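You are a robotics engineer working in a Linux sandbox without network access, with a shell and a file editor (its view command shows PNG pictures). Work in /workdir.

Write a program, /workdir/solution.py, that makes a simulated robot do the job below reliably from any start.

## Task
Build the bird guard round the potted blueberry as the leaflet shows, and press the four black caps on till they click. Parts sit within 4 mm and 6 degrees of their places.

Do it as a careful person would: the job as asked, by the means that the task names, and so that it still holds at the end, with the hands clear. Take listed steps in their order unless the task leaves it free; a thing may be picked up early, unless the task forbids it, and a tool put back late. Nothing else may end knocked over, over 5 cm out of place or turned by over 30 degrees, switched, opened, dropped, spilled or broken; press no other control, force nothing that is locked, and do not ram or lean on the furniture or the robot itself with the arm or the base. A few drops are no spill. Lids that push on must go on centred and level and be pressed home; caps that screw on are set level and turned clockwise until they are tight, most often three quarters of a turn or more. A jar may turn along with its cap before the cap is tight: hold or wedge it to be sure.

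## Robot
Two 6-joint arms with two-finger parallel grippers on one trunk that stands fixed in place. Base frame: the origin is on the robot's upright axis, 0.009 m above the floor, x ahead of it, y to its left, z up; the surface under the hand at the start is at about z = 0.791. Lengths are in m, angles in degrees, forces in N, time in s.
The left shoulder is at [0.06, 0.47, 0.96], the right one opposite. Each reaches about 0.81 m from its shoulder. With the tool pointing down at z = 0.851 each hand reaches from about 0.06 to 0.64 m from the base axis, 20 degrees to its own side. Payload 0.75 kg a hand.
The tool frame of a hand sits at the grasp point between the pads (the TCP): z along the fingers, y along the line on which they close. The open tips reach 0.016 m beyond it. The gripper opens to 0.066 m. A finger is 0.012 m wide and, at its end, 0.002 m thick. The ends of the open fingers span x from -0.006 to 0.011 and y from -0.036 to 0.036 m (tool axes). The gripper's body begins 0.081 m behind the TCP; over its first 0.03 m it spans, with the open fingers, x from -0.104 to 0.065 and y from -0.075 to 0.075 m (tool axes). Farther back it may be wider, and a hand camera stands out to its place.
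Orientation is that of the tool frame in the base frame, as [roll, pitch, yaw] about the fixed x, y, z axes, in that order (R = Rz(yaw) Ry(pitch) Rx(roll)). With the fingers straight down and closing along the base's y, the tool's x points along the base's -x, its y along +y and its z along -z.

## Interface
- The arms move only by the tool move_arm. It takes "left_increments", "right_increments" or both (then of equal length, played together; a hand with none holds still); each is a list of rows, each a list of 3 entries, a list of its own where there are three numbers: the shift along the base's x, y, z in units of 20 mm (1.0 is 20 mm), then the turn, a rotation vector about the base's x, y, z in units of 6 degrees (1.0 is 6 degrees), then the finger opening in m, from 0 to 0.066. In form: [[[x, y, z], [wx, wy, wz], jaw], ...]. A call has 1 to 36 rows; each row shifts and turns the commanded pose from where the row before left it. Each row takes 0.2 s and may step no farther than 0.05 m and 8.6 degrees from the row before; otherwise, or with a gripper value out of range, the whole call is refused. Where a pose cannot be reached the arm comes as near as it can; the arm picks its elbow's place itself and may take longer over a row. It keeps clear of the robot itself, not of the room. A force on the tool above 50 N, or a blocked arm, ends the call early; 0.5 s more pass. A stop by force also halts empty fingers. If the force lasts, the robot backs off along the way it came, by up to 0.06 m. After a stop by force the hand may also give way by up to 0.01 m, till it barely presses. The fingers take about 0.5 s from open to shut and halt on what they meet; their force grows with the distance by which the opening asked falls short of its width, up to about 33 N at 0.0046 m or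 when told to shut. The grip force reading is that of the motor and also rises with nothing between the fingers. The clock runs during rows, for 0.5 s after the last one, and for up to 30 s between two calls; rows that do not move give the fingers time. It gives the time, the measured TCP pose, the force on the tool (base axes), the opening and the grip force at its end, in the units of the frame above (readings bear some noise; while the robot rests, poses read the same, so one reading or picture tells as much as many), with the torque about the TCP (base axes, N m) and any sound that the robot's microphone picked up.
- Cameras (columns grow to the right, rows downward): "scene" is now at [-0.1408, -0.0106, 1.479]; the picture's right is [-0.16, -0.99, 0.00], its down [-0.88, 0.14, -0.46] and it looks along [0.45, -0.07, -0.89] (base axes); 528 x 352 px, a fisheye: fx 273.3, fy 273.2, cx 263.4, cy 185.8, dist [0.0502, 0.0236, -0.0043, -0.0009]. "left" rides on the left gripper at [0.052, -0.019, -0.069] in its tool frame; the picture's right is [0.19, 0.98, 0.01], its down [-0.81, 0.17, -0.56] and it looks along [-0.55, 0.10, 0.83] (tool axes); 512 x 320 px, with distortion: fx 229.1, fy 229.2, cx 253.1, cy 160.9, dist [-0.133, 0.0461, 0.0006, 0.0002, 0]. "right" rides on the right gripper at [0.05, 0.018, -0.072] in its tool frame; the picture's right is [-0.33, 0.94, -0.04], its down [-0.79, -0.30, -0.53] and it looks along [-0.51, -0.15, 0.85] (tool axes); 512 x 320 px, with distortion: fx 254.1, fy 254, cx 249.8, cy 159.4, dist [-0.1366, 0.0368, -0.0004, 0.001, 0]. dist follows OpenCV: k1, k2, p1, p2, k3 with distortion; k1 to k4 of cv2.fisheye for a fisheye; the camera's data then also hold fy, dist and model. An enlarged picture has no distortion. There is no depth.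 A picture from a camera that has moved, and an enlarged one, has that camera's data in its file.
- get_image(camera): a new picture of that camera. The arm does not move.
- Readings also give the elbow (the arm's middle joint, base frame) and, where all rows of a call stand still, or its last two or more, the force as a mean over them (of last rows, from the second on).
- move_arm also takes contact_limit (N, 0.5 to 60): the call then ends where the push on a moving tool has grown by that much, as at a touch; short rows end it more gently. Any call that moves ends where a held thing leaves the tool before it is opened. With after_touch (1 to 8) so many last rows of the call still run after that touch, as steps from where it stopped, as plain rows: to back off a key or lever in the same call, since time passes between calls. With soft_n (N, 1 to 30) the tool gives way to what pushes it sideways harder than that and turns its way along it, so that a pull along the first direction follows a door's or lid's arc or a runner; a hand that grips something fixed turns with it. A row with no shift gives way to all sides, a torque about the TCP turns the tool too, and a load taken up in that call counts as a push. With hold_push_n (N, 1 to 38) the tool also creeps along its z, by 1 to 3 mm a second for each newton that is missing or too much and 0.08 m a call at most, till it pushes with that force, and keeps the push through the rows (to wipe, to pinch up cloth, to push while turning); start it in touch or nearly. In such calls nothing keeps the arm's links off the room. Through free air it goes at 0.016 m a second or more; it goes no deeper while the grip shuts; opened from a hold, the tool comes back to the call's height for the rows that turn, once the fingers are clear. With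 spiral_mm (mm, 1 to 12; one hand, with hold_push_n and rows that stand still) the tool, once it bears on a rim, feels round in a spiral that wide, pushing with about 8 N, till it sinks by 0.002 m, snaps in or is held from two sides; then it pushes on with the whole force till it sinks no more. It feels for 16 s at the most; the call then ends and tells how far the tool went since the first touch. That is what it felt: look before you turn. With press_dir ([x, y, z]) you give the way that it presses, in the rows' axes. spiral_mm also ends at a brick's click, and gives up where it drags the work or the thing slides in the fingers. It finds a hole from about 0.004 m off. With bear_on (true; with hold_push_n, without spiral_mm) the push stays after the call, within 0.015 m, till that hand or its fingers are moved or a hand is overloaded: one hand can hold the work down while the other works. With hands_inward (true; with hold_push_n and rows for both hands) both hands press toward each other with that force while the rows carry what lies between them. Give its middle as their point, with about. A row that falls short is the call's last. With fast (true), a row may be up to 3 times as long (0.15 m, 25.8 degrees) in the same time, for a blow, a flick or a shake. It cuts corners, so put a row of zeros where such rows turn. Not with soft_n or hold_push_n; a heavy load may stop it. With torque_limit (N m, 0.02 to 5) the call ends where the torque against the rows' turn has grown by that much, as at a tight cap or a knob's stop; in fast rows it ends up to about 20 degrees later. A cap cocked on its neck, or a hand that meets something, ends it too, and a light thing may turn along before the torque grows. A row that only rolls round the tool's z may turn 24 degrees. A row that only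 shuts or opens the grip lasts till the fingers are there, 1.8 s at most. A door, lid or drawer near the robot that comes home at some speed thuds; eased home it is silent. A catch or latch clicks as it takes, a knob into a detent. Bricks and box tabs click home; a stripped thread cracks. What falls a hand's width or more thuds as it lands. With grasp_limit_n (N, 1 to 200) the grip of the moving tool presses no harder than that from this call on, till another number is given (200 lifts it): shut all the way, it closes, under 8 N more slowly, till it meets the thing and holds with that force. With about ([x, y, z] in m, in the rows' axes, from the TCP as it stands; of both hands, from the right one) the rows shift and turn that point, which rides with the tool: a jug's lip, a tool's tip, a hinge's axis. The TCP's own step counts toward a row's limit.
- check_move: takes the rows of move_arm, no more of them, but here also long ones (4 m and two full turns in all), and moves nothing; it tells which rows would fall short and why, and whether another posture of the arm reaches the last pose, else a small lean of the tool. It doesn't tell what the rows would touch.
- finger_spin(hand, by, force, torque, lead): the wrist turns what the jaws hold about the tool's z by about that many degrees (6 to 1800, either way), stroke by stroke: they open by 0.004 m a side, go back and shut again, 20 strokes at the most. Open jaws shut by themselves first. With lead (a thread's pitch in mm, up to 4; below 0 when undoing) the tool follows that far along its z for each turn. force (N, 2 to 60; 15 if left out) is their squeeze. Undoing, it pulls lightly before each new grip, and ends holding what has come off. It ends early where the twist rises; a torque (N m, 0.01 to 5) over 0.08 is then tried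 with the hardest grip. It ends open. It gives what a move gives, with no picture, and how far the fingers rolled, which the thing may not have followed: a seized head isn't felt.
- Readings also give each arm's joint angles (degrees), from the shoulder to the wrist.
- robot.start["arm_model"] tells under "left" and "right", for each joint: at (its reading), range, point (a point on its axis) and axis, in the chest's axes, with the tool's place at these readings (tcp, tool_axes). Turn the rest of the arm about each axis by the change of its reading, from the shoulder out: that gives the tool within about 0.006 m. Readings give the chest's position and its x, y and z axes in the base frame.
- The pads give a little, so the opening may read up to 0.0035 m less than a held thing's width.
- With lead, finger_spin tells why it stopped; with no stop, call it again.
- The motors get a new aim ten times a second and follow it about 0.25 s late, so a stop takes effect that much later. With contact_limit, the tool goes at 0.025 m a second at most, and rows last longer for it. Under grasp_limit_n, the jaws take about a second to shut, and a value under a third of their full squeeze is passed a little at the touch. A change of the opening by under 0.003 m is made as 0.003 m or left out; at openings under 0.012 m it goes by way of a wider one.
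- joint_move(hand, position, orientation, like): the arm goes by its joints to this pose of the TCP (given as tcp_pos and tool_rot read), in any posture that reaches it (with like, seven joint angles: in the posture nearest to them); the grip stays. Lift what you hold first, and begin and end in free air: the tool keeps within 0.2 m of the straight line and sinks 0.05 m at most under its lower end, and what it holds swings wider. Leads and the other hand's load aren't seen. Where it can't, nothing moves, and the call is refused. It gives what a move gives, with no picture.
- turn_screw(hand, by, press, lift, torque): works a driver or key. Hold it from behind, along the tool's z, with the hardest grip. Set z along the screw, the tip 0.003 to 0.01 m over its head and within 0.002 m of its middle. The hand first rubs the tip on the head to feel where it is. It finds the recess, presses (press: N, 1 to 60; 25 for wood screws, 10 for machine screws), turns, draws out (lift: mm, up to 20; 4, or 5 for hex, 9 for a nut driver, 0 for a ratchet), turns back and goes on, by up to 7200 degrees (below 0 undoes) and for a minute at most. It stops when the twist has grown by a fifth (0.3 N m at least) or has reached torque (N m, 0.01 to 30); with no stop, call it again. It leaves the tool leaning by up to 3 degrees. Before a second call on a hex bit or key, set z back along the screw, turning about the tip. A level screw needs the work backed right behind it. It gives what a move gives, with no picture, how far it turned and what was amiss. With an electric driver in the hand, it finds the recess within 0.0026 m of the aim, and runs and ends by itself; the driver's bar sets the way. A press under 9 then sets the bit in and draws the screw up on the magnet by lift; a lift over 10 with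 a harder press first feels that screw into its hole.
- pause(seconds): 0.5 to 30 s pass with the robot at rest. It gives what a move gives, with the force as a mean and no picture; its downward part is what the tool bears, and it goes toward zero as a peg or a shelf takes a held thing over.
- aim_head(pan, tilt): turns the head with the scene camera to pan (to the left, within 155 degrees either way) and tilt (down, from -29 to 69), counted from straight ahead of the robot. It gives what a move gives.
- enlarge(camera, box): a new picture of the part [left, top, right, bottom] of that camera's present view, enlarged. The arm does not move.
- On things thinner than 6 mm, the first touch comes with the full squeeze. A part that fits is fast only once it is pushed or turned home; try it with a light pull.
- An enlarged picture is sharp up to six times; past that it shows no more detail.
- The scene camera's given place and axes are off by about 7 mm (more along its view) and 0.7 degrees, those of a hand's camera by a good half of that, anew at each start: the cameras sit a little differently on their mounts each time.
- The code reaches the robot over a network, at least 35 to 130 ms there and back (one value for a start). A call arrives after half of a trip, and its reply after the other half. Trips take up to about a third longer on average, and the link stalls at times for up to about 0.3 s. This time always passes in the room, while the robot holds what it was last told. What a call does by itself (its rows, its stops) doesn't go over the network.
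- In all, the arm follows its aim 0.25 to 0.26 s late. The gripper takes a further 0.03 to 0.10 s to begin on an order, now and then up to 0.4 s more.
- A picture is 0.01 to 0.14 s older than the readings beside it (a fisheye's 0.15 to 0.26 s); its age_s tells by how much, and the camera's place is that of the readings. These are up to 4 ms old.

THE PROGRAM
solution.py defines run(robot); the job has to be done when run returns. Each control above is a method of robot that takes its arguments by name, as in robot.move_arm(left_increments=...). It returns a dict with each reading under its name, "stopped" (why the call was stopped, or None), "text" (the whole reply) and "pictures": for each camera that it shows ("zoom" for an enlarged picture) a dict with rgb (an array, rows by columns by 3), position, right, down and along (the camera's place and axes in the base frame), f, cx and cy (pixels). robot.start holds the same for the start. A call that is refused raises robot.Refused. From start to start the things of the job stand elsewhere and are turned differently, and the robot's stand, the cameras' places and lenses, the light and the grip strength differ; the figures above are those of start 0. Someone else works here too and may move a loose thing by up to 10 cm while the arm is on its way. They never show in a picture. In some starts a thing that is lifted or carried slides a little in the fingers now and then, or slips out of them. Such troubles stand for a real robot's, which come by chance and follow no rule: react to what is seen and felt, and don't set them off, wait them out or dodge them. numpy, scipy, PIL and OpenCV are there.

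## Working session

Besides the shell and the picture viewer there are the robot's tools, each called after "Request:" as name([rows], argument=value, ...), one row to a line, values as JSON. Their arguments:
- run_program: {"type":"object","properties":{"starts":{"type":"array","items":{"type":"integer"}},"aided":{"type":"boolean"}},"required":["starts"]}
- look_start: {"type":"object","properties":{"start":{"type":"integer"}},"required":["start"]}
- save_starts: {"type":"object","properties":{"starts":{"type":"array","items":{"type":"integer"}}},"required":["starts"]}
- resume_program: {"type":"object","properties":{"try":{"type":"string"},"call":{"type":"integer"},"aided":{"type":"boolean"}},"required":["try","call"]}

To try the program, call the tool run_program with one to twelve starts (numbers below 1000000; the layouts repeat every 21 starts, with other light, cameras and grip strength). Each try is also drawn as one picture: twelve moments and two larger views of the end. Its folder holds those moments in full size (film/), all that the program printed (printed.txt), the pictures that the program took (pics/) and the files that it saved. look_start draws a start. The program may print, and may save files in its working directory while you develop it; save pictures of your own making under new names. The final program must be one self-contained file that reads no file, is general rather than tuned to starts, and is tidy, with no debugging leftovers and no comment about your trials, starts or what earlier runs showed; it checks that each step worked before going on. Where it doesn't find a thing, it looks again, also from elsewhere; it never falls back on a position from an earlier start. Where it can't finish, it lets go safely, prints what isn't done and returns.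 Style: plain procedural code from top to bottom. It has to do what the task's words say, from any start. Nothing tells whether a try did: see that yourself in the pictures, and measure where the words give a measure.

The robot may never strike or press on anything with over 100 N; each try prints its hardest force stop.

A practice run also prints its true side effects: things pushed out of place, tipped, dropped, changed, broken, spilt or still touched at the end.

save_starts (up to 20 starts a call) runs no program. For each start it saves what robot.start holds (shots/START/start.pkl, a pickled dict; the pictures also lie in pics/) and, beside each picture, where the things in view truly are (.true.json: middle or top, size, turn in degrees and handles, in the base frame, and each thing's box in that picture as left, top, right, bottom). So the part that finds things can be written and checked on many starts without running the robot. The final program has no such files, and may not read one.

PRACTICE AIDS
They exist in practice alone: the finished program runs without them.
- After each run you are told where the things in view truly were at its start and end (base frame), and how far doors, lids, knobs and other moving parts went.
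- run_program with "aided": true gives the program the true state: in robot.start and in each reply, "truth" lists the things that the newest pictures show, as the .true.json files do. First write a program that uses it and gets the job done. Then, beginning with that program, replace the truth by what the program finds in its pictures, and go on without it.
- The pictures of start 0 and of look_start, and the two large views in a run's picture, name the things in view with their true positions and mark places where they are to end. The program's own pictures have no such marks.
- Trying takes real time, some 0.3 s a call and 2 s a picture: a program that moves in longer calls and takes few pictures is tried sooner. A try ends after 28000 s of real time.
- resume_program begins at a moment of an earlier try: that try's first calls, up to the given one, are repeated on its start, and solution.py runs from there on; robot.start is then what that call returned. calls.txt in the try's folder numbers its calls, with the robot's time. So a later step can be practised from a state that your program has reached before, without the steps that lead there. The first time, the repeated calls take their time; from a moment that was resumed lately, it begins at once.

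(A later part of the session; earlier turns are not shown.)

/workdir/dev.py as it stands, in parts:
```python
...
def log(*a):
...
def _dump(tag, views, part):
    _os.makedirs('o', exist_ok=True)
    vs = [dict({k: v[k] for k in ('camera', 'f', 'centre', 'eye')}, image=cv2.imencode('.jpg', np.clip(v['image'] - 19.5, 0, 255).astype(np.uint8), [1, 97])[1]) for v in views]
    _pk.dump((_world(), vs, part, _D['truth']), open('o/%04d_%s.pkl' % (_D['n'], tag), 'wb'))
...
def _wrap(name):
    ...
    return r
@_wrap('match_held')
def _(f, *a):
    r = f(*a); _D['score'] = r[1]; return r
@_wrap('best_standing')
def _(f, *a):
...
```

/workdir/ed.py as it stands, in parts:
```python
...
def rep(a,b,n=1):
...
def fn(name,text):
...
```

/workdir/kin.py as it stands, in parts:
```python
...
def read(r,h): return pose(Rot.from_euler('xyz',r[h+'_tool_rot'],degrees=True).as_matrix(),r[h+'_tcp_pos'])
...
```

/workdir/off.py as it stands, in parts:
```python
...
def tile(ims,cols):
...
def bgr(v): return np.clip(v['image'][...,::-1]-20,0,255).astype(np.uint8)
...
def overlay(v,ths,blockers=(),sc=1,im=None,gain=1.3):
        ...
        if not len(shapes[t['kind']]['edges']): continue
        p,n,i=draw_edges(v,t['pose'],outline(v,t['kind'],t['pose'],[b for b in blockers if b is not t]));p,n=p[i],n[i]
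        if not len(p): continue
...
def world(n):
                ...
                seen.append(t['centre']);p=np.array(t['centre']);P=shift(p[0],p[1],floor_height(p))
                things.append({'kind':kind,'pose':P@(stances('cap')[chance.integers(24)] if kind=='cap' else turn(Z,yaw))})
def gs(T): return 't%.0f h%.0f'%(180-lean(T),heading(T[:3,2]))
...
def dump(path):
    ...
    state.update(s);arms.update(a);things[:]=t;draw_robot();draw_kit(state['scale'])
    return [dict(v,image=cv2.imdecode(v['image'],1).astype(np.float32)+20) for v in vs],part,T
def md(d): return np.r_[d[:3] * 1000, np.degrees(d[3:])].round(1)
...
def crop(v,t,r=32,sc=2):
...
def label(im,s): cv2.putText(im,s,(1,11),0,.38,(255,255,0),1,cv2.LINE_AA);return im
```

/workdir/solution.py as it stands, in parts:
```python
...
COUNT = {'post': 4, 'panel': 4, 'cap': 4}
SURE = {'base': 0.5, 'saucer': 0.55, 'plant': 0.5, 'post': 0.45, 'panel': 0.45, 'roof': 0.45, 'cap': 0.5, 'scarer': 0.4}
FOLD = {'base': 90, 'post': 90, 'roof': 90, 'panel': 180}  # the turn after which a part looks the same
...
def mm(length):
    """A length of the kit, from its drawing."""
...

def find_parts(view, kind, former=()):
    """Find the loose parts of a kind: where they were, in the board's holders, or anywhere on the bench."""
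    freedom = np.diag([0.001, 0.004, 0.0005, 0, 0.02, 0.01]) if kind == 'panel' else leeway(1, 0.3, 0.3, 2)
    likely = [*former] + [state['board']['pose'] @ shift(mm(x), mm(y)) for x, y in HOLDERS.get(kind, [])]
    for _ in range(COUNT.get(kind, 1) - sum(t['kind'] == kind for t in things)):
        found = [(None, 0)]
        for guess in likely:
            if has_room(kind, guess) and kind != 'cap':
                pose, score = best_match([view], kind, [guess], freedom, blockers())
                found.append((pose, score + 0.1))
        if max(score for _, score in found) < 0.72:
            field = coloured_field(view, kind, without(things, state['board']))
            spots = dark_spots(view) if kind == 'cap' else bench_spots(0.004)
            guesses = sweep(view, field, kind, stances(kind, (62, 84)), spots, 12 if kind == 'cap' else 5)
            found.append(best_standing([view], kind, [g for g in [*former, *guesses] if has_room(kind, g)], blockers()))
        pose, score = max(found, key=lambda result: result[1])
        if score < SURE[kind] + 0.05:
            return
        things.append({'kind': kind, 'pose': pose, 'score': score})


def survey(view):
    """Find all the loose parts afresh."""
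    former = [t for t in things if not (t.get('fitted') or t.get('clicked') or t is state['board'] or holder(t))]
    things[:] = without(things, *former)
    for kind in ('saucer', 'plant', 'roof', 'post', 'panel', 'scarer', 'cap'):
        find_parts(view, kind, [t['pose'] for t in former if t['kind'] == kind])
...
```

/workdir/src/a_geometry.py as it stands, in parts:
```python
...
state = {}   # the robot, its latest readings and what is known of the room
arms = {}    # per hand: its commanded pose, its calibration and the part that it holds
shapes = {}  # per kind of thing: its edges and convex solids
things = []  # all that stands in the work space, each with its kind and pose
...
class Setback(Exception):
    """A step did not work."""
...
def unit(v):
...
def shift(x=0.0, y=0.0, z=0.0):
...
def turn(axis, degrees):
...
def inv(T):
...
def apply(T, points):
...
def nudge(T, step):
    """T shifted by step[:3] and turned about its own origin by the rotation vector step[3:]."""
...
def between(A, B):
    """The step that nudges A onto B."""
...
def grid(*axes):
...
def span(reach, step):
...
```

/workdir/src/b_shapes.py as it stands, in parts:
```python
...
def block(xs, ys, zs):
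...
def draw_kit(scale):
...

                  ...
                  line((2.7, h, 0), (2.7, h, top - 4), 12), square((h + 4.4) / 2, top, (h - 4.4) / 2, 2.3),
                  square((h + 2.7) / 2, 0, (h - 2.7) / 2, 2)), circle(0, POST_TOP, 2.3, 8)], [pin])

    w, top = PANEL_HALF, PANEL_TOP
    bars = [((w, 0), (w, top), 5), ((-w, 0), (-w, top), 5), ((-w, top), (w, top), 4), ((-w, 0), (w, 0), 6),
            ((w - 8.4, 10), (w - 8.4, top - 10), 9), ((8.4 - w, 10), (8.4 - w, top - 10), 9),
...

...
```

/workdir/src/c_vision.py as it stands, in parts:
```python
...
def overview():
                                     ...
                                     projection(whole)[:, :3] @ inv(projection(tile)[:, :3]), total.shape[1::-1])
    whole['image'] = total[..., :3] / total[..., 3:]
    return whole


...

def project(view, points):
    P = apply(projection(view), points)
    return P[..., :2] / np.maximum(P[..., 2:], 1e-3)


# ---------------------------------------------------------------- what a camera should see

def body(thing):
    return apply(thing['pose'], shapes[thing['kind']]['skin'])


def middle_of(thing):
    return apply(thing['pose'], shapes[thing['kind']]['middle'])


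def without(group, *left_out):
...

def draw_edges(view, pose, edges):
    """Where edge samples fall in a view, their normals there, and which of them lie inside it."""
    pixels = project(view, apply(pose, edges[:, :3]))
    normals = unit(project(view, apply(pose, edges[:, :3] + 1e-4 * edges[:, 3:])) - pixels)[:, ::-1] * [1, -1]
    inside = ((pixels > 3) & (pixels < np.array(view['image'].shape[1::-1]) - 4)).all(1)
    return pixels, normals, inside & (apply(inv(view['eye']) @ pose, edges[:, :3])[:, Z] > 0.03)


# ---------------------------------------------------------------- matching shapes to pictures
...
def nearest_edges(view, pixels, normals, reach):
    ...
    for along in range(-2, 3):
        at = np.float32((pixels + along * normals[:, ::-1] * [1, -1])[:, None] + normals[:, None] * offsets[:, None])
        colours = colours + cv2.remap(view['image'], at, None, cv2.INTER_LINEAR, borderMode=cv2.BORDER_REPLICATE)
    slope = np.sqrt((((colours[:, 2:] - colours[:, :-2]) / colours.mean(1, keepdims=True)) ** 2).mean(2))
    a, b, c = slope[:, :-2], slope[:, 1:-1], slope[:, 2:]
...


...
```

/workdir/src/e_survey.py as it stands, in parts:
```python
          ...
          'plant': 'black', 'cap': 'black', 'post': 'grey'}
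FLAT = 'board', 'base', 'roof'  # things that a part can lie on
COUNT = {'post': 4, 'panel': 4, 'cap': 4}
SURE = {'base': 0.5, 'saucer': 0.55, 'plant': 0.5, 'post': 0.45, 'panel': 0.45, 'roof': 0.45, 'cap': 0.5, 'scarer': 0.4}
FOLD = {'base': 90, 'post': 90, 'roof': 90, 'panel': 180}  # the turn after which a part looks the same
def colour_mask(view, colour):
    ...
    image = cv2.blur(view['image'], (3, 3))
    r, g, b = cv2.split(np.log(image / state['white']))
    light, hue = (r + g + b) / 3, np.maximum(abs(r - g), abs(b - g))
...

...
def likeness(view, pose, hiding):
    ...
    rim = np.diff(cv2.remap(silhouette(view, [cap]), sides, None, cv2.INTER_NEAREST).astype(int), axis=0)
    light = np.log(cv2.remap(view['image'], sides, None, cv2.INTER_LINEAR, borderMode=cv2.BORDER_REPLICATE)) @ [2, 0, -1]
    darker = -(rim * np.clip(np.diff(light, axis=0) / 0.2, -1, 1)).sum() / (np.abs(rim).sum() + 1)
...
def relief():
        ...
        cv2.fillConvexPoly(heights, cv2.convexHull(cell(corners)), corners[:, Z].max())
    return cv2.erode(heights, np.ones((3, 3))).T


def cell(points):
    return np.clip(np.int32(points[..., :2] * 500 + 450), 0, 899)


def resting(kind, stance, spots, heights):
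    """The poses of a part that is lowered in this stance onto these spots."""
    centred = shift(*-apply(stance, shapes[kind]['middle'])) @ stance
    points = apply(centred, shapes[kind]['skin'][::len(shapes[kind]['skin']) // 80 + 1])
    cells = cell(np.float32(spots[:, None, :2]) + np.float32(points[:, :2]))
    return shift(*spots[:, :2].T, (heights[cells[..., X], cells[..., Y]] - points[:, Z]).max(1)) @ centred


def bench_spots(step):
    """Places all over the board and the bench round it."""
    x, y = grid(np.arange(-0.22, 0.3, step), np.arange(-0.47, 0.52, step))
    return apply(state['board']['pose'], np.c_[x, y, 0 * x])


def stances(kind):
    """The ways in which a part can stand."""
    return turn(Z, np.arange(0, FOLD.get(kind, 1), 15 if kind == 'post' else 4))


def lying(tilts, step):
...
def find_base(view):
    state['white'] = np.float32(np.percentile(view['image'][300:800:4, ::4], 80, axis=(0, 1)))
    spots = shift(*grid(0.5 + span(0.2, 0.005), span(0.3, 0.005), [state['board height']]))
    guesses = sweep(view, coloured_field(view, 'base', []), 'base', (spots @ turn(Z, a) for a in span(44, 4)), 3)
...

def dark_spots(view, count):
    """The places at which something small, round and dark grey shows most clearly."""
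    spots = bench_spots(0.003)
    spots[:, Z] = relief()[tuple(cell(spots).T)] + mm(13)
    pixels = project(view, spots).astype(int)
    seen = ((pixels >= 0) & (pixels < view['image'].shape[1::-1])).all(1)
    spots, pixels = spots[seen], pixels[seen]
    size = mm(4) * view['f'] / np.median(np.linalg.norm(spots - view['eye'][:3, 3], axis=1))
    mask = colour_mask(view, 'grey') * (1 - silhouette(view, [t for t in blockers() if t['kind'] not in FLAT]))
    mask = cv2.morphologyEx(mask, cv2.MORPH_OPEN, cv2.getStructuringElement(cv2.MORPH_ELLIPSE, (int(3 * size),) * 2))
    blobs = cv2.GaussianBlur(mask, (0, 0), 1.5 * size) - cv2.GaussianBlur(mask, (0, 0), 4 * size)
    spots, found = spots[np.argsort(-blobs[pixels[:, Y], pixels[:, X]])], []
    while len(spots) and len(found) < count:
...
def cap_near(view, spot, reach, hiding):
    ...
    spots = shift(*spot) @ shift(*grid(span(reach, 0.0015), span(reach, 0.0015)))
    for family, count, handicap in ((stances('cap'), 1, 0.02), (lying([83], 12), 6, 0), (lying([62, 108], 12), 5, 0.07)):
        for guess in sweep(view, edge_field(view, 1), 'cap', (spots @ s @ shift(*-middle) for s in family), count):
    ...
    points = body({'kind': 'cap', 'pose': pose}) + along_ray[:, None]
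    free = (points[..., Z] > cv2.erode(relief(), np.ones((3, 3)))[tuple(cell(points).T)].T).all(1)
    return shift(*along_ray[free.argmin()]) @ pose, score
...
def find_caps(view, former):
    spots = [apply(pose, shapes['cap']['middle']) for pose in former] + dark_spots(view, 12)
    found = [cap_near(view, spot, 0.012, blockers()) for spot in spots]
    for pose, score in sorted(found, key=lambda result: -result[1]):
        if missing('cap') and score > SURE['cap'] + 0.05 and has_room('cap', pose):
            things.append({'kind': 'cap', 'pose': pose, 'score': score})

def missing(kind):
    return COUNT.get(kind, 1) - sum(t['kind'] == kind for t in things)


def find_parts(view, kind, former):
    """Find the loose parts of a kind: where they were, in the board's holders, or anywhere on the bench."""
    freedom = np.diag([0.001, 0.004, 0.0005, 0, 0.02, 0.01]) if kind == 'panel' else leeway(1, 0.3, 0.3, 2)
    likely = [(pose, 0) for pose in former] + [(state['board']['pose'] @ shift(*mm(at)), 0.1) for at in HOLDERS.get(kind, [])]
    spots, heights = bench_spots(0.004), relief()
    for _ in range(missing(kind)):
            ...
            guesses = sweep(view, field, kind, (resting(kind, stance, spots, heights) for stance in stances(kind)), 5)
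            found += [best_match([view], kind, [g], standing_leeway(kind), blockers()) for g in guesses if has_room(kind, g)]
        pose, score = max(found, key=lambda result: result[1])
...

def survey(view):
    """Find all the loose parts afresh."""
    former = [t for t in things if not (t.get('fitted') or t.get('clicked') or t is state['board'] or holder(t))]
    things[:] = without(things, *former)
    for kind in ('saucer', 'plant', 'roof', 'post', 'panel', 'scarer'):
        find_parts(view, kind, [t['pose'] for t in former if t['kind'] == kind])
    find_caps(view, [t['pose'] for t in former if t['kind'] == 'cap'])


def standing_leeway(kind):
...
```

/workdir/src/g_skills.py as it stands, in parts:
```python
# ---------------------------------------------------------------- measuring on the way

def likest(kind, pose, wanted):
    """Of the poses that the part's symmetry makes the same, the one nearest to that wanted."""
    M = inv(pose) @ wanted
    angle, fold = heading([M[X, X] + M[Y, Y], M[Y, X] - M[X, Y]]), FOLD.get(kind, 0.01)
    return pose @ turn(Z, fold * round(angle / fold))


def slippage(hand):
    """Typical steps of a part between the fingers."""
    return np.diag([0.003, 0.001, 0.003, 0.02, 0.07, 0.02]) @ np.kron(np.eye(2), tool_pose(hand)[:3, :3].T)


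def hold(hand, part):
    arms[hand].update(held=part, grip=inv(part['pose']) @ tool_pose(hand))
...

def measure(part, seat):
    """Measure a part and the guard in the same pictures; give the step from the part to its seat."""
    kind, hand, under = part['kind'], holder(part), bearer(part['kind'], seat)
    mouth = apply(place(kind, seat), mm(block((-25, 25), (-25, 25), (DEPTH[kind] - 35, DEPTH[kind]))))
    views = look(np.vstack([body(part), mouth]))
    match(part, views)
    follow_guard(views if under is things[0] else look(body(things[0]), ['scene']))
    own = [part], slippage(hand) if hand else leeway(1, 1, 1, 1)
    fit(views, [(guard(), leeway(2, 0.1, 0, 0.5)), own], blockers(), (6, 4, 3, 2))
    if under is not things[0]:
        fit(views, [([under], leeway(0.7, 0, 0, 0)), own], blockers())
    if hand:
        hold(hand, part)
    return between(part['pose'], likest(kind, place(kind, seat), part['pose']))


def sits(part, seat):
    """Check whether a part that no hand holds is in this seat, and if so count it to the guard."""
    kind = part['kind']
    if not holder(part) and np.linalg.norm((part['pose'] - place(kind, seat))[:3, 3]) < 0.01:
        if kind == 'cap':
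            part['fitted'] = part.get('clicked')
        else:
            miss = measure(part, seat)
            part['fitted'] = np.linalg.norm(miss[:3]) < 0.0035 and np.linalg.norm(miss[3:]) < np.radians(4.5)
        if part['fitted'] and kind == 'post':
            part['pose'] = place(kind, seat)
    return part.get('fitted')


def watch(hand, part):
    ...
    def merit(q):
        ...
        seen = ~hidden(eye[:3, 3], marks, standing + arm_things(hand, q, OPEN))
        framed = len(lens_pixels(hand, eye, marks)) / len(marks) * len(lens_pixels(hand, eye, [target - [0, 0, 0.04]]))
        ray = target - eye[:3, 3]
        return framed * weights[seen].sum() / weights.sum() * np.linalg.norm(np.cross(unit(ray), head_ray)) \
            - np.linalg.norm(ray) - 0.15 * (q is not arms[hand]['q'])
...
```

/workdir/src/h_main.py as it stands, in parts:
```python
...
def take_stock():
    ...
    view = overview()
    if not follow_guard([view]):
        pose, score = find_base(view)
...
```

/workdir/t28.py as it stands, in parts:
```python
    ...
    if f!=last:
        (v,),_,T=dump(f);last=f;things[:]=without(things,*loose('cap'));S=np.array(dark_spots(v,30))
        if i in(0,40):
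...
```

View /workdir/v/a.jpg

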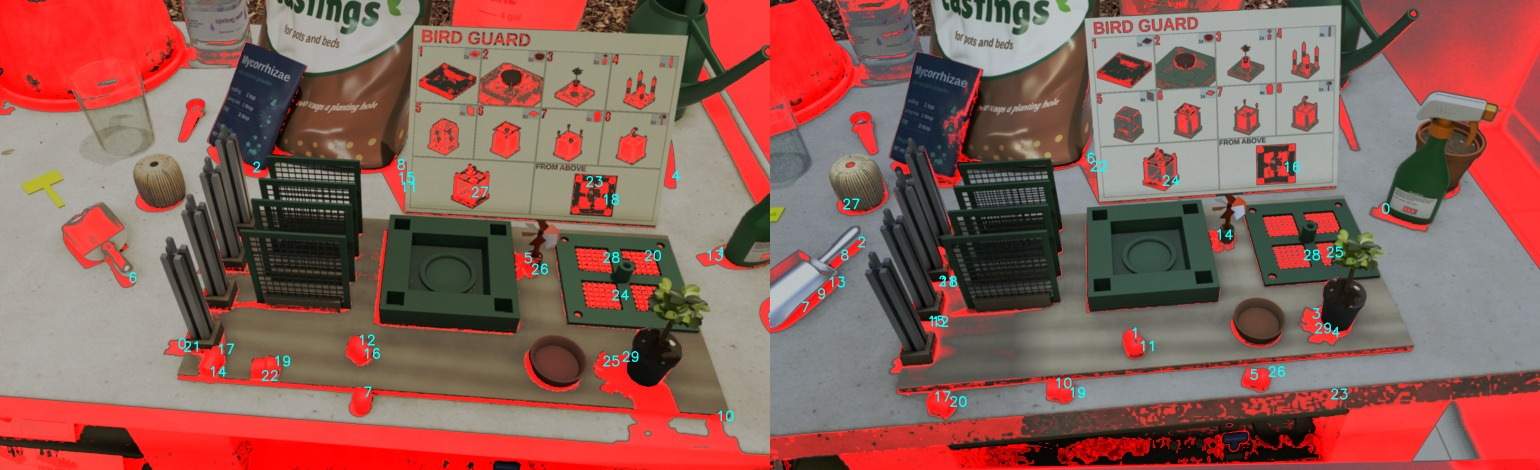

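```bash
cd /workdir && python3 - <<'EOF'
from ed import *
fn('dark_spots','''
def dark_spots(view, count):
    """The places at which something small, round and dark grey shows most clearly."""
    spots = bench_spots(0.002)
    spots[..., Z] = height_at(relief(), spots) + mm(13)
    mask = colour_mask(view, 'grey') * (1 - silhouette(view, [t for t in blockers() if t['kind'] not in FLAT]))
    mask = cv2.remap(mask, np.float32(project(view, spots)), None, cv2.INTER_LINEAR)
    mask = cv2.morphologyEx(mask, cv2.MORPH_OPEN, cv2.getStructuringElement(cv2.MORPH_ELLIPSE, (7, 7)))
    blobs = cv2.GaussianBlur(mask, (0, 0), 5) - cv2.GaussianBlur(mask, (0, 0), 12)
    peaks = (blobs == cv2.dilate(blobs, np.ones((13, 13)))) & (blobs > 0.1)
    return list(spots[peaks][np.argsort(-blobs[peaks])[:count]])
''')
fn('bench_spots','''
def bench_spots(step):
    """A grid of places all over the board and the bench round it."""
    x, y = np.meshgrid(np.arange(-0.22, 0.3, step), np.arange(-0.47, 0.52, step))
    return apply(state['board']['pose'], np.dstack([x, y, 0 * x]))
''')
fn('cell','''
def cell(points):
    return np.clip(np.int32(points[..., :2] * 500 + 450), 0, 899)


def height_at(heights, points):
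    cells = cell(points)
    return heights[cells[..., Y], cells[..., X]]
''')
rep("return cv2.erode(heights, np.ones((3, 3))).T","return cv2.erode(heights, np.ones((5, 5)))")
rep("""    cells = cell(np.float32(spots[:, None, :2]) + np.float32(points[:, :2]))
    return shift(*spots[:, :2].T, (heights[cells[..., X], cells[..., Y]] - points[:, Z]).max(1)) @ centred""",
"""    floor = height_at(heights, np.float32(spots[:, None, :2]) + np.float32(points[:, :2]))
    return shift(*spots[:, :2].T, (floor - points[:, Z]).max(1)) @ centred""")
rep("cv2.erode(relief(), np.ones((3, 3)))[tuple(cell(points).T)].T","height_at(relief(), points)")
rep("spots, heights = bench_spots(0.004), relief()","spots, heights = bench_spots(0.004).reshape(-1, 3), relief()")
EOF
python3 t28.py; echo; python3 t24.py 019
```

```text
0:#4 2mm  1:#1 4mm  2:#11 2mm  3:#0 4mm  4:#2 1mm  5:#1 4mm  6:#1 3mm  7:#3 119mm  8:#6 3mm  9:#10 5mm  10:#1 4mm  11:#3 7mm  12:#15 103mm  13:#7 1mm  14:#1 3mm  15:#7 3mm  16:#4 3mm  17:#0 2mm  18:#2 3mm  19:#8 8mm  20:#2 3mm  21:#0 2mm  22:#1 3mm  23:#0 2mm  24:#6 2mm  25:#11 4mm  26:#3 2mm  27:#1 2mm  28:#8 7mm  29:#1 124mm  30:#1 49mm  31:#0 3mm  32:#1 3mm  33:#0 2mm  34:#4 4mm  35:#1 2mm  36:#7 5mm  37:#9 2mm  38:#3 4mm  39:#13 4mm  40:#1 3mm  41:#0 2mm  42:#3 3mm  43:#4 2mm  
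12/o/0064  80 73 72 71 56X 45X missed [] 6s
12/o/0725  80 69 48X 47X missed [] 6s
15/o/0064  87 82 79 54X 46X 46X 45X missed [(0.535, 0.298, 0.803)] 5s
15/o/0565  79 46X missed [] 5s
16/o/0065  85 85 81 47X 45X missed [(0.573, 0.364, 0.81)] 5s
21/o/0065  85 79 79 74 missed [] 5s
21/o/0427  80 79 79 74 missed [] 5s
23/o/0064  84 79 76 71 49X missed [] 5s
23/o/0645  84 56X 49X 48X missed [] 5s
25/o/0065  77X 52 45X missed [(0.375, 0.384, 0.815), (0.668, 0.246, 0.814), (0.709, 0.319, 0.815)] 5s
25/o/0609  51X 48X missed [] 5s
3/o/0065  82 73 63t 53X 49X 45X missed [] 5s
3/o/0702  64t 48X 45X missed [] 5s
5/o/0066  80 78 72 55X 46X 45X missed [(0.296, -0.136, 0.819)] 6s
9/o/0066  82 81 81 57 51X 48X 45X missed [] 6s
```

```bash
cd /workdir && python3 - <<'EOF'
from ed import *
# ---- shapes
rep("""    w, top = PANEL_HALF, PANEL_TOP
""","""    shapes['pin'] = shape(scale, [lathe(pin, range(0, 360, 45))], [circle(0, POST_TOP, 2.3, 8)], [pin])

    w, top = PANEL_HALF, PANEL_TOP
""")
rep("""circle(0, POST_TOP, 2.3, 8)], [pin])

    shapes['pin']""","""circle(0, POST_TOP, 2.3, 8)], [pin])
    shapes['pin']""")
# ---- survey
rep("""    r, g, b = cv2.split(np.log(image / state['white']))""","""    r, g, b = cv2.split(np.log(image / view['white']))""")
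rep("""    state['white'] = np.float32(np.percentile(view['image'][300:800:4, ::4], 80, axis=(0, 1)))
""","")
rep("""    whole['image'] = total[..., :3] / total[..., 3:]
""","""    whole['image'] = total[..., :3] / total[..., 3:]
    whole['white'] = np.float32(np.percentile(whole['image'][300:800:4, ::4], 80, axis=(0, 1)))
""")
fn('project','''
def project(view, points):
    P = apply(projection(view), points)
    return P[..., :2] / np.maximum(P[..., 2:], 1e-3)


def framed(view, points):
    pixels = project(view, points)
    return ((pixels > 3) & (pixels < np.array(view['image'].shape[1::-1]) - 4)).all(1) \\
        & (apply(inv(view['eye']), points)[:, Z] > 0.03)


def colours_at(view, pixels):
    return cv2.remap(view['image'], np.float32(pixels), None, cv2.INTER_LINEAR, borderMode=cv2.BORDER_REPLICATE)
''')
fn('draw_edges','''
def draw_edges(view, pose, edges):
    """Where edge samples fall in a view, their normals there, and which of them lie inside it."""
    points = apply(pose, edges[:, :3])
    pixels = project(view, points)
    normals = unit(project(view, apply(pose, edges[:, :3] + 1e-4 * edges[:, 3:])) - pixels)[:, ::-1] * [1, -1]
    return pixels, normals, framed(view, points)
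''')
rep("""        at = np.float32((pixels + along * normals[:, ::-1] * [1, -1])[:, None] + normals[:, None] * offsets[:, None])
        colours = colours + cv2.remap(view['image'], at, None, cv2.INTER_LINEAR, borderMode=cv2.BORDER_REPLICATE)
""","""        middles = pixels + along * normals[:, ::-1] * [1, -1]
        colours = colours + colours_at(view, middles[:, None] + normals[:, None] * offsets[:, None])
""")
rep("""np.log(cv2.remap(view['image'], sides, None, cv2.INTER_LINEAR, borderMode=cv2.BORDER_REPLICATE)) @ [2, 0, -1]""","""np.log(colours_at(view, sides)) @ [2, 0, -1]""")
rep("dark_spots(view, 12)","dark_spots(view, 20)")
rep("score > SURE['cap'] + 0.05 and has_room","score > SURE['cap'] + 0.1 and has_room")
fn('stances','''
def stances(kind):
    """The ways in which a part can stand."""
    return turn(Z, np.arange(0, FOLD.get(kind, 1), 15 if kind == 'post' else 4))
''')
rep("""FLAT = 'board', 'base', 'roof'  # things that a part can lie on
""","""FLAT = 'board', 'base', 'roof'  # things that a part can lie on
FALLEN = {'post': [90], 'cap': [83], 'scarer': [70]}  # how far a part tilts when it lies on its side
""")
rep("(lying([83], 12), 6, 0)","(lying(FALLEN['cap'], 12), 6, 0)")
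rep("""    for family, count, handicap in ((stances('cap'), 1, 0.02), (lying(FALLEN['cap'], 12), 6, 0), (lying([62, 108], 12), 5, 0.07)):
""","""    for family, count, handicap in ((stances('cap'), 1, 0.02), (lying(FALLEN['cap'], 12), 6, 0),
                                    (lying([62, 108], 12), 5, 0.07)):
""")
fn('find_parts','''
def find_parts(view, kind, former=()):
    """Find the loose parts of a kind: where they were, in the board's holders, or anywhere on the bench."""
    if kind == 'cap':
        return find_caps(view, former)
    freedom = np.diag([0.001, 0.004, 0.0005, 0, 0.02, 0.01]) if kind == 'panel' else leeway(1, 0.3, 0.3, 2)
    likely = [(pose, 0) for pose in former] + [(pose, 0.1) for pose in holder_poses(kind)]
    spots, heights = bench_spots(0.004).reshape(-1, 3), relief()
    spots = spots[framed(view, spots)]
    for _ in range(missing(kind)):
        found = [(None, 0)]
        for guess, bonus in likely:
            if has_room(kind, guess):
                pose, score = best_match([view], kind, [guess], freedom, blockers())
                found.append((pose, score + bonus))
        for family in (stances(kind), lying(FALLEN.get(kind, []), 4)):
            if max(score for _, score in found) < 0.72:
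                field = coloured_field(view, kind, without(things, state['board']))
                for guess in sweep(view, field, kind, (resting(kind, stance, spots, heights) for stance in family), 5):
                    if has_room(kind, guess):
                        found.append(best_match([view], kind, [guess], loose_leeway(kind), blockers()))
        pose, score = max(found, key=lambda result: result[1])
        if score < SURE[kind] + 0.05:
            return
        things.append({'kind': kind, 'pose': pose, 'score': score})
''')
fn('missing','''
def missing(kind):
    return COUNT.get(kind, 1) - sum(t['kind'] == kind for t in things)


def holder_poses(kind):
    return [state['board']['pose'] @ shift(*mm(at)) for at in HOLDERS.get(kind, [])]
''')
fn('survey','''
def survey(view):
    """Find the loose parts afresh, but for those that stay out of sight behind the guard."""
    former = [t for t in without(things, state['board'], *guard()) if not t.get('clicked')
              and (t.get('lost') or np.mean(hidden(view['eye'][:3, 3], body(t), guard())) < 0.5)]
    things[:] = without(things, *former)
    for kind in ('saucer', 'plant', 'roof', 'post', 'panel', 'scarer', 'cap'):
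        find_parts(view, kind, [t['pose'] for t in former if t['kind'] == kind])
''')
fn('standing_leeway','''
def loose_leeway(kind):
    return leeway(2.5, *{'cap': (1, 5, 8), 'post': (0.5, 0.3, 6), 'panel': (0.5, 1.5, 2)}.get(kind, (0.7, 0.3, 2)))
''')
# ---- skills
fn('match_held','''
def squared(part, tool):
    """The part's pose, with the faces of a post or panel laid flat between the pads."""
    if part['kind'] not in ('post', 'panel'):
        return part['pose']
    M = inv(tool) @ part['pose']
    normal = M[:3, np.abs(M[Y, :2]).argmax()]
    M = nudge(np.eye(4), [0, 0, 0, *np.cross(normal, [0, normal[Y], 0])]) @ M
    return tool @ shift(y=-M[Y, 3]) @ M


def match_held(hand, views):
    """The best match for a held part; if that is poor, it may have turned far in the fingers."""
    part, tool = arms[hand]['held'], tool_pose(hand)
    kind, hiding, guess = part['kind'], blockers(part), squared(part, tool)
    pose, score = best_match(views, kind, [guess], slippage(hand), hiding, tool[:3, 3])
    if score < SURE[kind] + 0.1:
        swing, skew = grid(span(45, 15), span(30, 30) if kind == 'cap' else [0])
        guesses = tool @ turn(Z, skew) @ turn(Y, swing) @ inv(tool) @ guess
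        freedom = slippage(hand) * np.c_[[2, 2, 2, 4, 2, 4]]
        turned, better = best_match(views, kind, guesses, freedom, hiding, tool[:3, 3])
        if better > score + 0.06:
            return turned, better
    return pose, score


def match_loose(part, views):
    """The best match for a part that is left to itself; a cap may have rolled, and another part may be cocked."""
    kind, hiding, guesses = part['kind'], blockers(part), [part['pose']]
    if kind == 'cap':
        guesses += [cap_near(view, middle_of(part), 0.021, hiding)[0] for view in views]
    pose, score = best_match(views, kind, guesses, loose_leeway(kind), hiding)
    if kind not in ('base', 'cap'):
        cocked, better = best_match(views, kind, guesses, leeway(4, 4, 3, 3), hiding)
        if better > score + 0.06:
            return cocked, better
    return pose, score
''')
fn('match','''
def match(part, views, freedom=None):
    """Bring a part's pose up to date, whether it is held, loose, or left with just that freedom."""
    kind, hand = part['kind'], holder(part)
    if hand:
        pose, score = match_held(hand, views)
    elif freedom is None:
        pose, score = match_loose(part, views)
    else:
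        pose, score = best_match(views, kind, [part['pose']], freedom, blockers(part))
    part['lost'] = score < SURE[kind] - 0.05
    if part['lost']:
        raise Setback(f'the {kind} is not seen where it should be')
    part['pose'] = likest(kind, pose, part['pose'])
    if hand:
        hold(hand, part)
''')
fn('slippage','''
def slippage(hand):
    """Typical steps of the part between the fingers."""
    rock = 0.008 if arms[hand]['held']['kind'] in ('post', 'panel') else 0.02
    return np.diag([0.003, 0.001, 0.003, rock, 0.07, rock]) @ np.kron(np.eye(2), tool_pose(hand)[:3, :3].T)
''')
fn('follow_guard','''
def follow_guard(views, *along):
    """Follow the guard if it has been pushed a little; say whether its base was seen well."""
    base = things[0]
    pose, score = best_match(views, 'base', [base['pose']], leeway(0.7, 0, 0, 0.3), blockers(base))
    pushed, better = best_match(views, 'base', [base['pose']], leeway(5, 0, 0, 1.5), blockers(base))
    if better > score + 0.12:
        pose, score = pushed, better
    if score > SURE['base']:
        move_group([*guard(), *along], pose)
    return score > SURE['base']
''')
fn('measure','''
def measure(part, seat):
    """Measure a part and the guard in the same pictures; give the step from the part to its seat."""
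    kind, hand, under = part['kind'], holder(part), bearer(part['kind'], seat)
    mouth = apply(place(kind, seat), mm(block((-25, 25), (-25, 25), (DEPTH[kind] - 35, DEPTH[kind]))))
    views, whole = look(np.vstack([body(part), mouth])), look(body(things[0]), ['scene'])
    follow_guard(whole, *[part] * (not hand))
    own = [part], slippage(hand) if hand else leeway(*PLAY[kind])
    match(part, views, own[1])
    fit(views + whole, [(guard(), leeway(1, 0.1, 0, 0.3)), own], blockers(), (6, 4, 3, 2))
    if under is not things[0]:
        top = {'kind': 'pin' if kind == 'cap' else 'roof', 'pose': under['pose']}
        hiding = blockers(under) + [top]
        top['pose'], score = best_match(views, top['kind'], [top['pose']], leeway(1.5, 0, 0, 0), hiding[:-1])
        if score > SURE[under['kind']]:
            fit(views, [([top], leeway(1, 0, 0, 0)), own], hiding)
            under['pose'] = top['pose']
    if hand:
        hold(hand, part)
    return between(part['pose'], likest(kind, place(kind, seat), part['pose']))
''')
fn('sits','''
def sits(part, seat):
    """Check whether a part that was left at this seat is home in it, and if so count it to the guard."""
    kind = part['kind']
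    if kind == 'cap':
        part['fitted'] = part.get('clicked')
    else:
        miss = measure(part, seat)
        part['fitted'] = np.linalg.norm(miss[:3]) < 0.0035 and np.linalg.norm(miss[3:]) < np.radians(4.5)
    if part['fitted'] and kind in ('post', 'panel'):
        part['pose'] = place(kind, seat)
    return part['fitted']
''')
rep("""# ---------------------------------------------------------------- measuring on the way
""","""# ---------------------------------------------------------------- measuring on the way

# How a part may sit in its seat: mm sideways and upward, degrees of tilt and yaw.
PLAY = {'saucer': (3, 2, 3, 0), 'plant': (2, 2, 2, 0), 'post': (0.5, 6, 0.4, 1), 'panel': (0.5, 10, 0.3, 0.3),
        'roof': (1.5, 3, 1.5, 1), 'scarer': (1, 4, 3, 0)}

""")
rep("""@_wrap('best_standing')""","""@_wrap('match_loose')""")
rep("""        framed = len(lens_pixels(hand, eye, marks)) / len(marks) * len(lens_pixels(hand, eye, [target - [0, 0, 0.04]]))""",
"""        shown = len(lens_pixels(hand, eye, marks)) / len(marks) * len(lens_pixels(hand, eye, [target - [0, 0, 0.04]]))""")
rep("return framed * weights","return shown * weights")
EOF
sed -i "s/    return \[dict(v,image=cv2.imdecode/    return [dict({'white':state.get('white'),**v},image=cv2.imdecode/; s/^def floor_height.*/def floor_height(p): return float(height_at(relief(),np.array(p)))/; s/stances('cap')\[chance.integers(24)\]/LYING[chance.integers(24)]/" off.py
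sed -i "s/for k in ('camera', 'f', 'centre', 'eye')}/for k in ('camera', 'f', 'centre', 'eye', 'white') if k in v}/" dev.py
cat >> off.py <<'EOF'
LYING=shift(z=.0125)@lying([83],15)@shift(z=-.0165)
EOF
cat > t29.py <<'EOF'
"pin fit on cap dumps"
exec(open('off.py').read())
ims=[]
for f in sorted(glob.glob('runs/019_start*/o/*_cap.pkl')):
    vs,part,T=dump(f)
    if not holder(part) or np.linalg.norm((part['pose']-place('cap',state['seat']))[:2,3])>.02 or (part['pose']-place('cap',state['seat']))[2,3]<.017: continue
    look=lambda p,c=None,**k: [] if c else vs
    seat=state['seat'];under=bearer('cap',seat);P=under['pose'].copy();S=[]
    bm=best_match
    def best_match(*a,**k):
        r=bm(*a,**k);S.append((a[1],round(r[1],2)));return r
    try: m=measure(part,seat)
    except Setback as e: print(f[14:],e);continue
    finally: best_match=bm
    print(f[14:-8],''.join(v['camera'][0] for v in vs),S[-2:],md(between(P,under['pose']))[:2],md(m)[:3])
    for v in vs:
        if v['camera']!=holder(part) and len(ims)<60:
            k=things[:];things[:]=without(things,under);ims.append(label(crop(v,{'kind':'pin','pose':under['pose']},28,2),f[14:-8].replace('/o/0',' ')));things[:]=k
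cv2.imwrite('v/a.jpg',tile(ims,12),[1,92])
EOF
python3 t29.py | sed 's/np.float64//g' | cut -c1-120
```

```text
12/o/0632 slr [('cap', (0.74)), ('pin', (0.48))] [ 3.3 -2.4] [  6.1  -2.7 -28.1]
12/o/0637 slr [('cap', (0.75)), ('pin', (0.57))] [0.1 0.1] [ -0.2  -0.5 -25.2]
12/o/0667 slr [('cap', (0.74)), ('pin', (0.31))] [0.3 0. ] [  0.2  -3.8 -33.7]
15/o/0439 slr [('cap', (0.86)), ('pin', (0.6))] [-0.4  0. ] [ -0.2   0.2 -29. ]
15/o/0469 slr [('cap', (0.66)), ('pin', (0.45))] [-0.2 -0.9] [ -0.1  -5.1 -27.2]
15/o/0476 slr [('cap', (0.69)), ('pin', (0.44))] [-0.  0.] [ -0.3   0.4 -26.7]
15/o/0514 lr [('cap', (0.57)), ('pin', (0.59))] [0.1 0.2] [ -1.7  -0.9 -33.5]
16/o/0405 slr [('cap', (0.67)), ('pin', (0.42))] [-0.1 -0.1] [  0.3   2.8 -26.9]
23/o/0496 lr [('cap', (0.7)), ('pin', (0.55))] [ 0.7 -0.2] [  5.5  -2.6 -29.9]
23/o/0504 slr [('cap', (0.65)), ('pin', (0.5))] [-0.6  0.2] [  0.7   0.5 -26.4]
23/o/0537 lr [('cap', (0.77)), ('pin', (0.39))] [ 0.4 -0.5] [  3.6  -2.5 -29.3]
23/o/0547 slr [('cap', (0.68)), ('pin', (0.53))] [0.1 0.1] [  0.7   0.3 -27.7]
23/o/0558 slr [('cap', (0.71)), ('pin', (0.22))] [-0.1 -0.9] [ -3.4  -0.8 -32.3]
23/o/0563 slr [('cap', (0.71)), ('pin', (0.54))] [-2.4  0.9] [  0.4   2.  -26.8]
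23/o/0585 slr [('cap', (0.75)), ('pin', (0.45))] [-0.3  1.3] [ -0.9  -0.4 -35.4]
23/o/0612 lr [('cap', (0.69)), ('pin', (0.54))] [ 1.4 -1.6] [  7.6  -7.5 -28.7]
23/o/0618 slr [('cap', (0.69)), ('pin', (0.61))] [-0.4  0.9] [ -0.6   0.  -24.3]
25/o/0421 slr [('cap', (0.74)), ('pin', (0.53))] [0.3 0.3] [ -0.2  -0.1 -30.2]
25/o/0480 lr [('cap', (0.82)), ('pin', (0.45))] [0.1 0.4] [  0.5   0.2 -27.5]
25/o/0509 lr [('cap', (0.68)), ('pin', (0.52))] [ 0.  -0.2] [  1.8  -1.4 -27.7]
25/o/0517 lr [('cap', (0.67)), ('pin', (0.51))] [-0.2  0.2] [  0.5   0.5 -24.1]
25/o/0576 slr [('cap', (0.67)), ('pin', (0.53))] [0.7 0.7] [  1.9   1.3 -29.4]
3/o/0547 slr [('cap', (0.57)), ('pin', (0.59))] [0.4 0.7] [  6.4   0.6 -28.8]
3/o/0556 slr [('cap', (0.7)), ('pin', (0.4))] [-0.6 -0.1] [  1.5   0.5 -23.9]
3/o/0585 lr [('cap', (0.77)), ('pin', (0.15))] [0.  0.1] [ -5.8   2.1 -40.8]
3/o/0588 lr [('cap', (0.74)), ('pin', (0.16))] [ 0.5 -0.6] [  0.5  -1.  -32.5]
3/o/0594 lr [('cap', (0.8)), ('pin', (0.5))] [0.4 0. ] [ -0.   -0.4 -25.8]
3/o/0639 lr [('cap', (0.83)), ('pin', (0.31))] [-0.1 -1.1] [  0.3  -1.7 -29.6]
3/o/0668 lr [('cap', (0.59)), ('pin', (0.46))] [ 0.4 -1.3] [  0.8  -3.1 -29. ]
```

View /workdir/v/a.jpg

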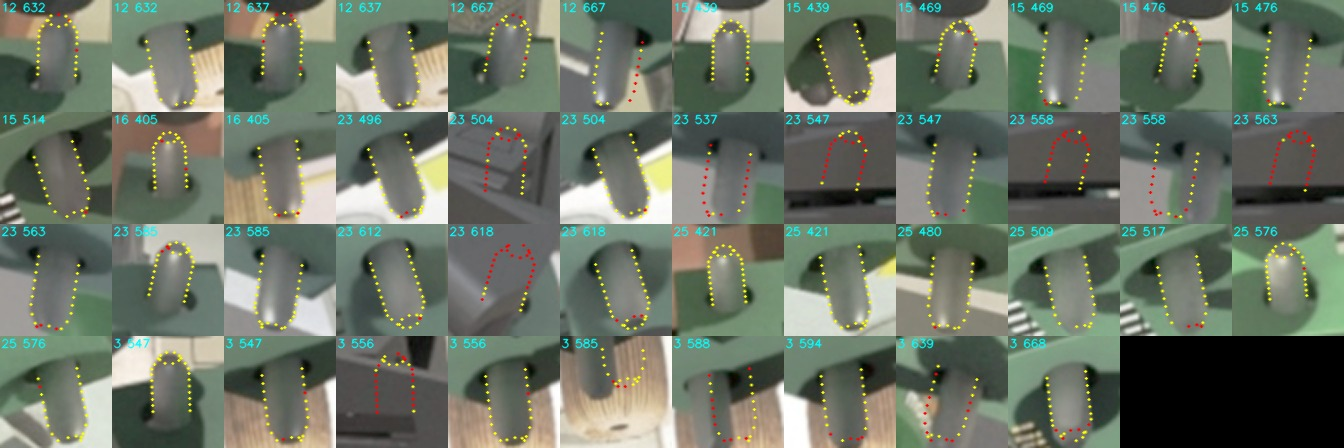

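```bash
cd /workdir && cat > t30.py <<'EOF'
exec(open('off.py').read())
ims=[]
for n,c in ((23,504),(23,547),(23,618),(3,556)):
    vs,part,T=dump('runs/019_start%d/o/%04d_cap.pkl'%(n,c));v=vs[0];im=(255*(bgr(v)/255.)**.55).astype(np.uint8).copy()
    for t in arm_things(holder(part)):
        for cs in shapes[t['kind']]['corners']:
            cv2.polylines(im,[cv2.convexHull(np.int32(project(v,apply(t['pose'],cs))))],True,(0,255,255),1)
    cv2.circle(im,tuple(project(v,place('cap',state['seat'])[:3,3]).astype(int).tolist()),4,(0,0,255),-1)
    ims.append(cv2.resize(im,(340,340),interpolation=cv2.INTER_AREA))
cv2.imwrite('v/a.jpg',tile(ims,4),[1,92])
EOF
python3 t30.py
```

```text
(no output)
```

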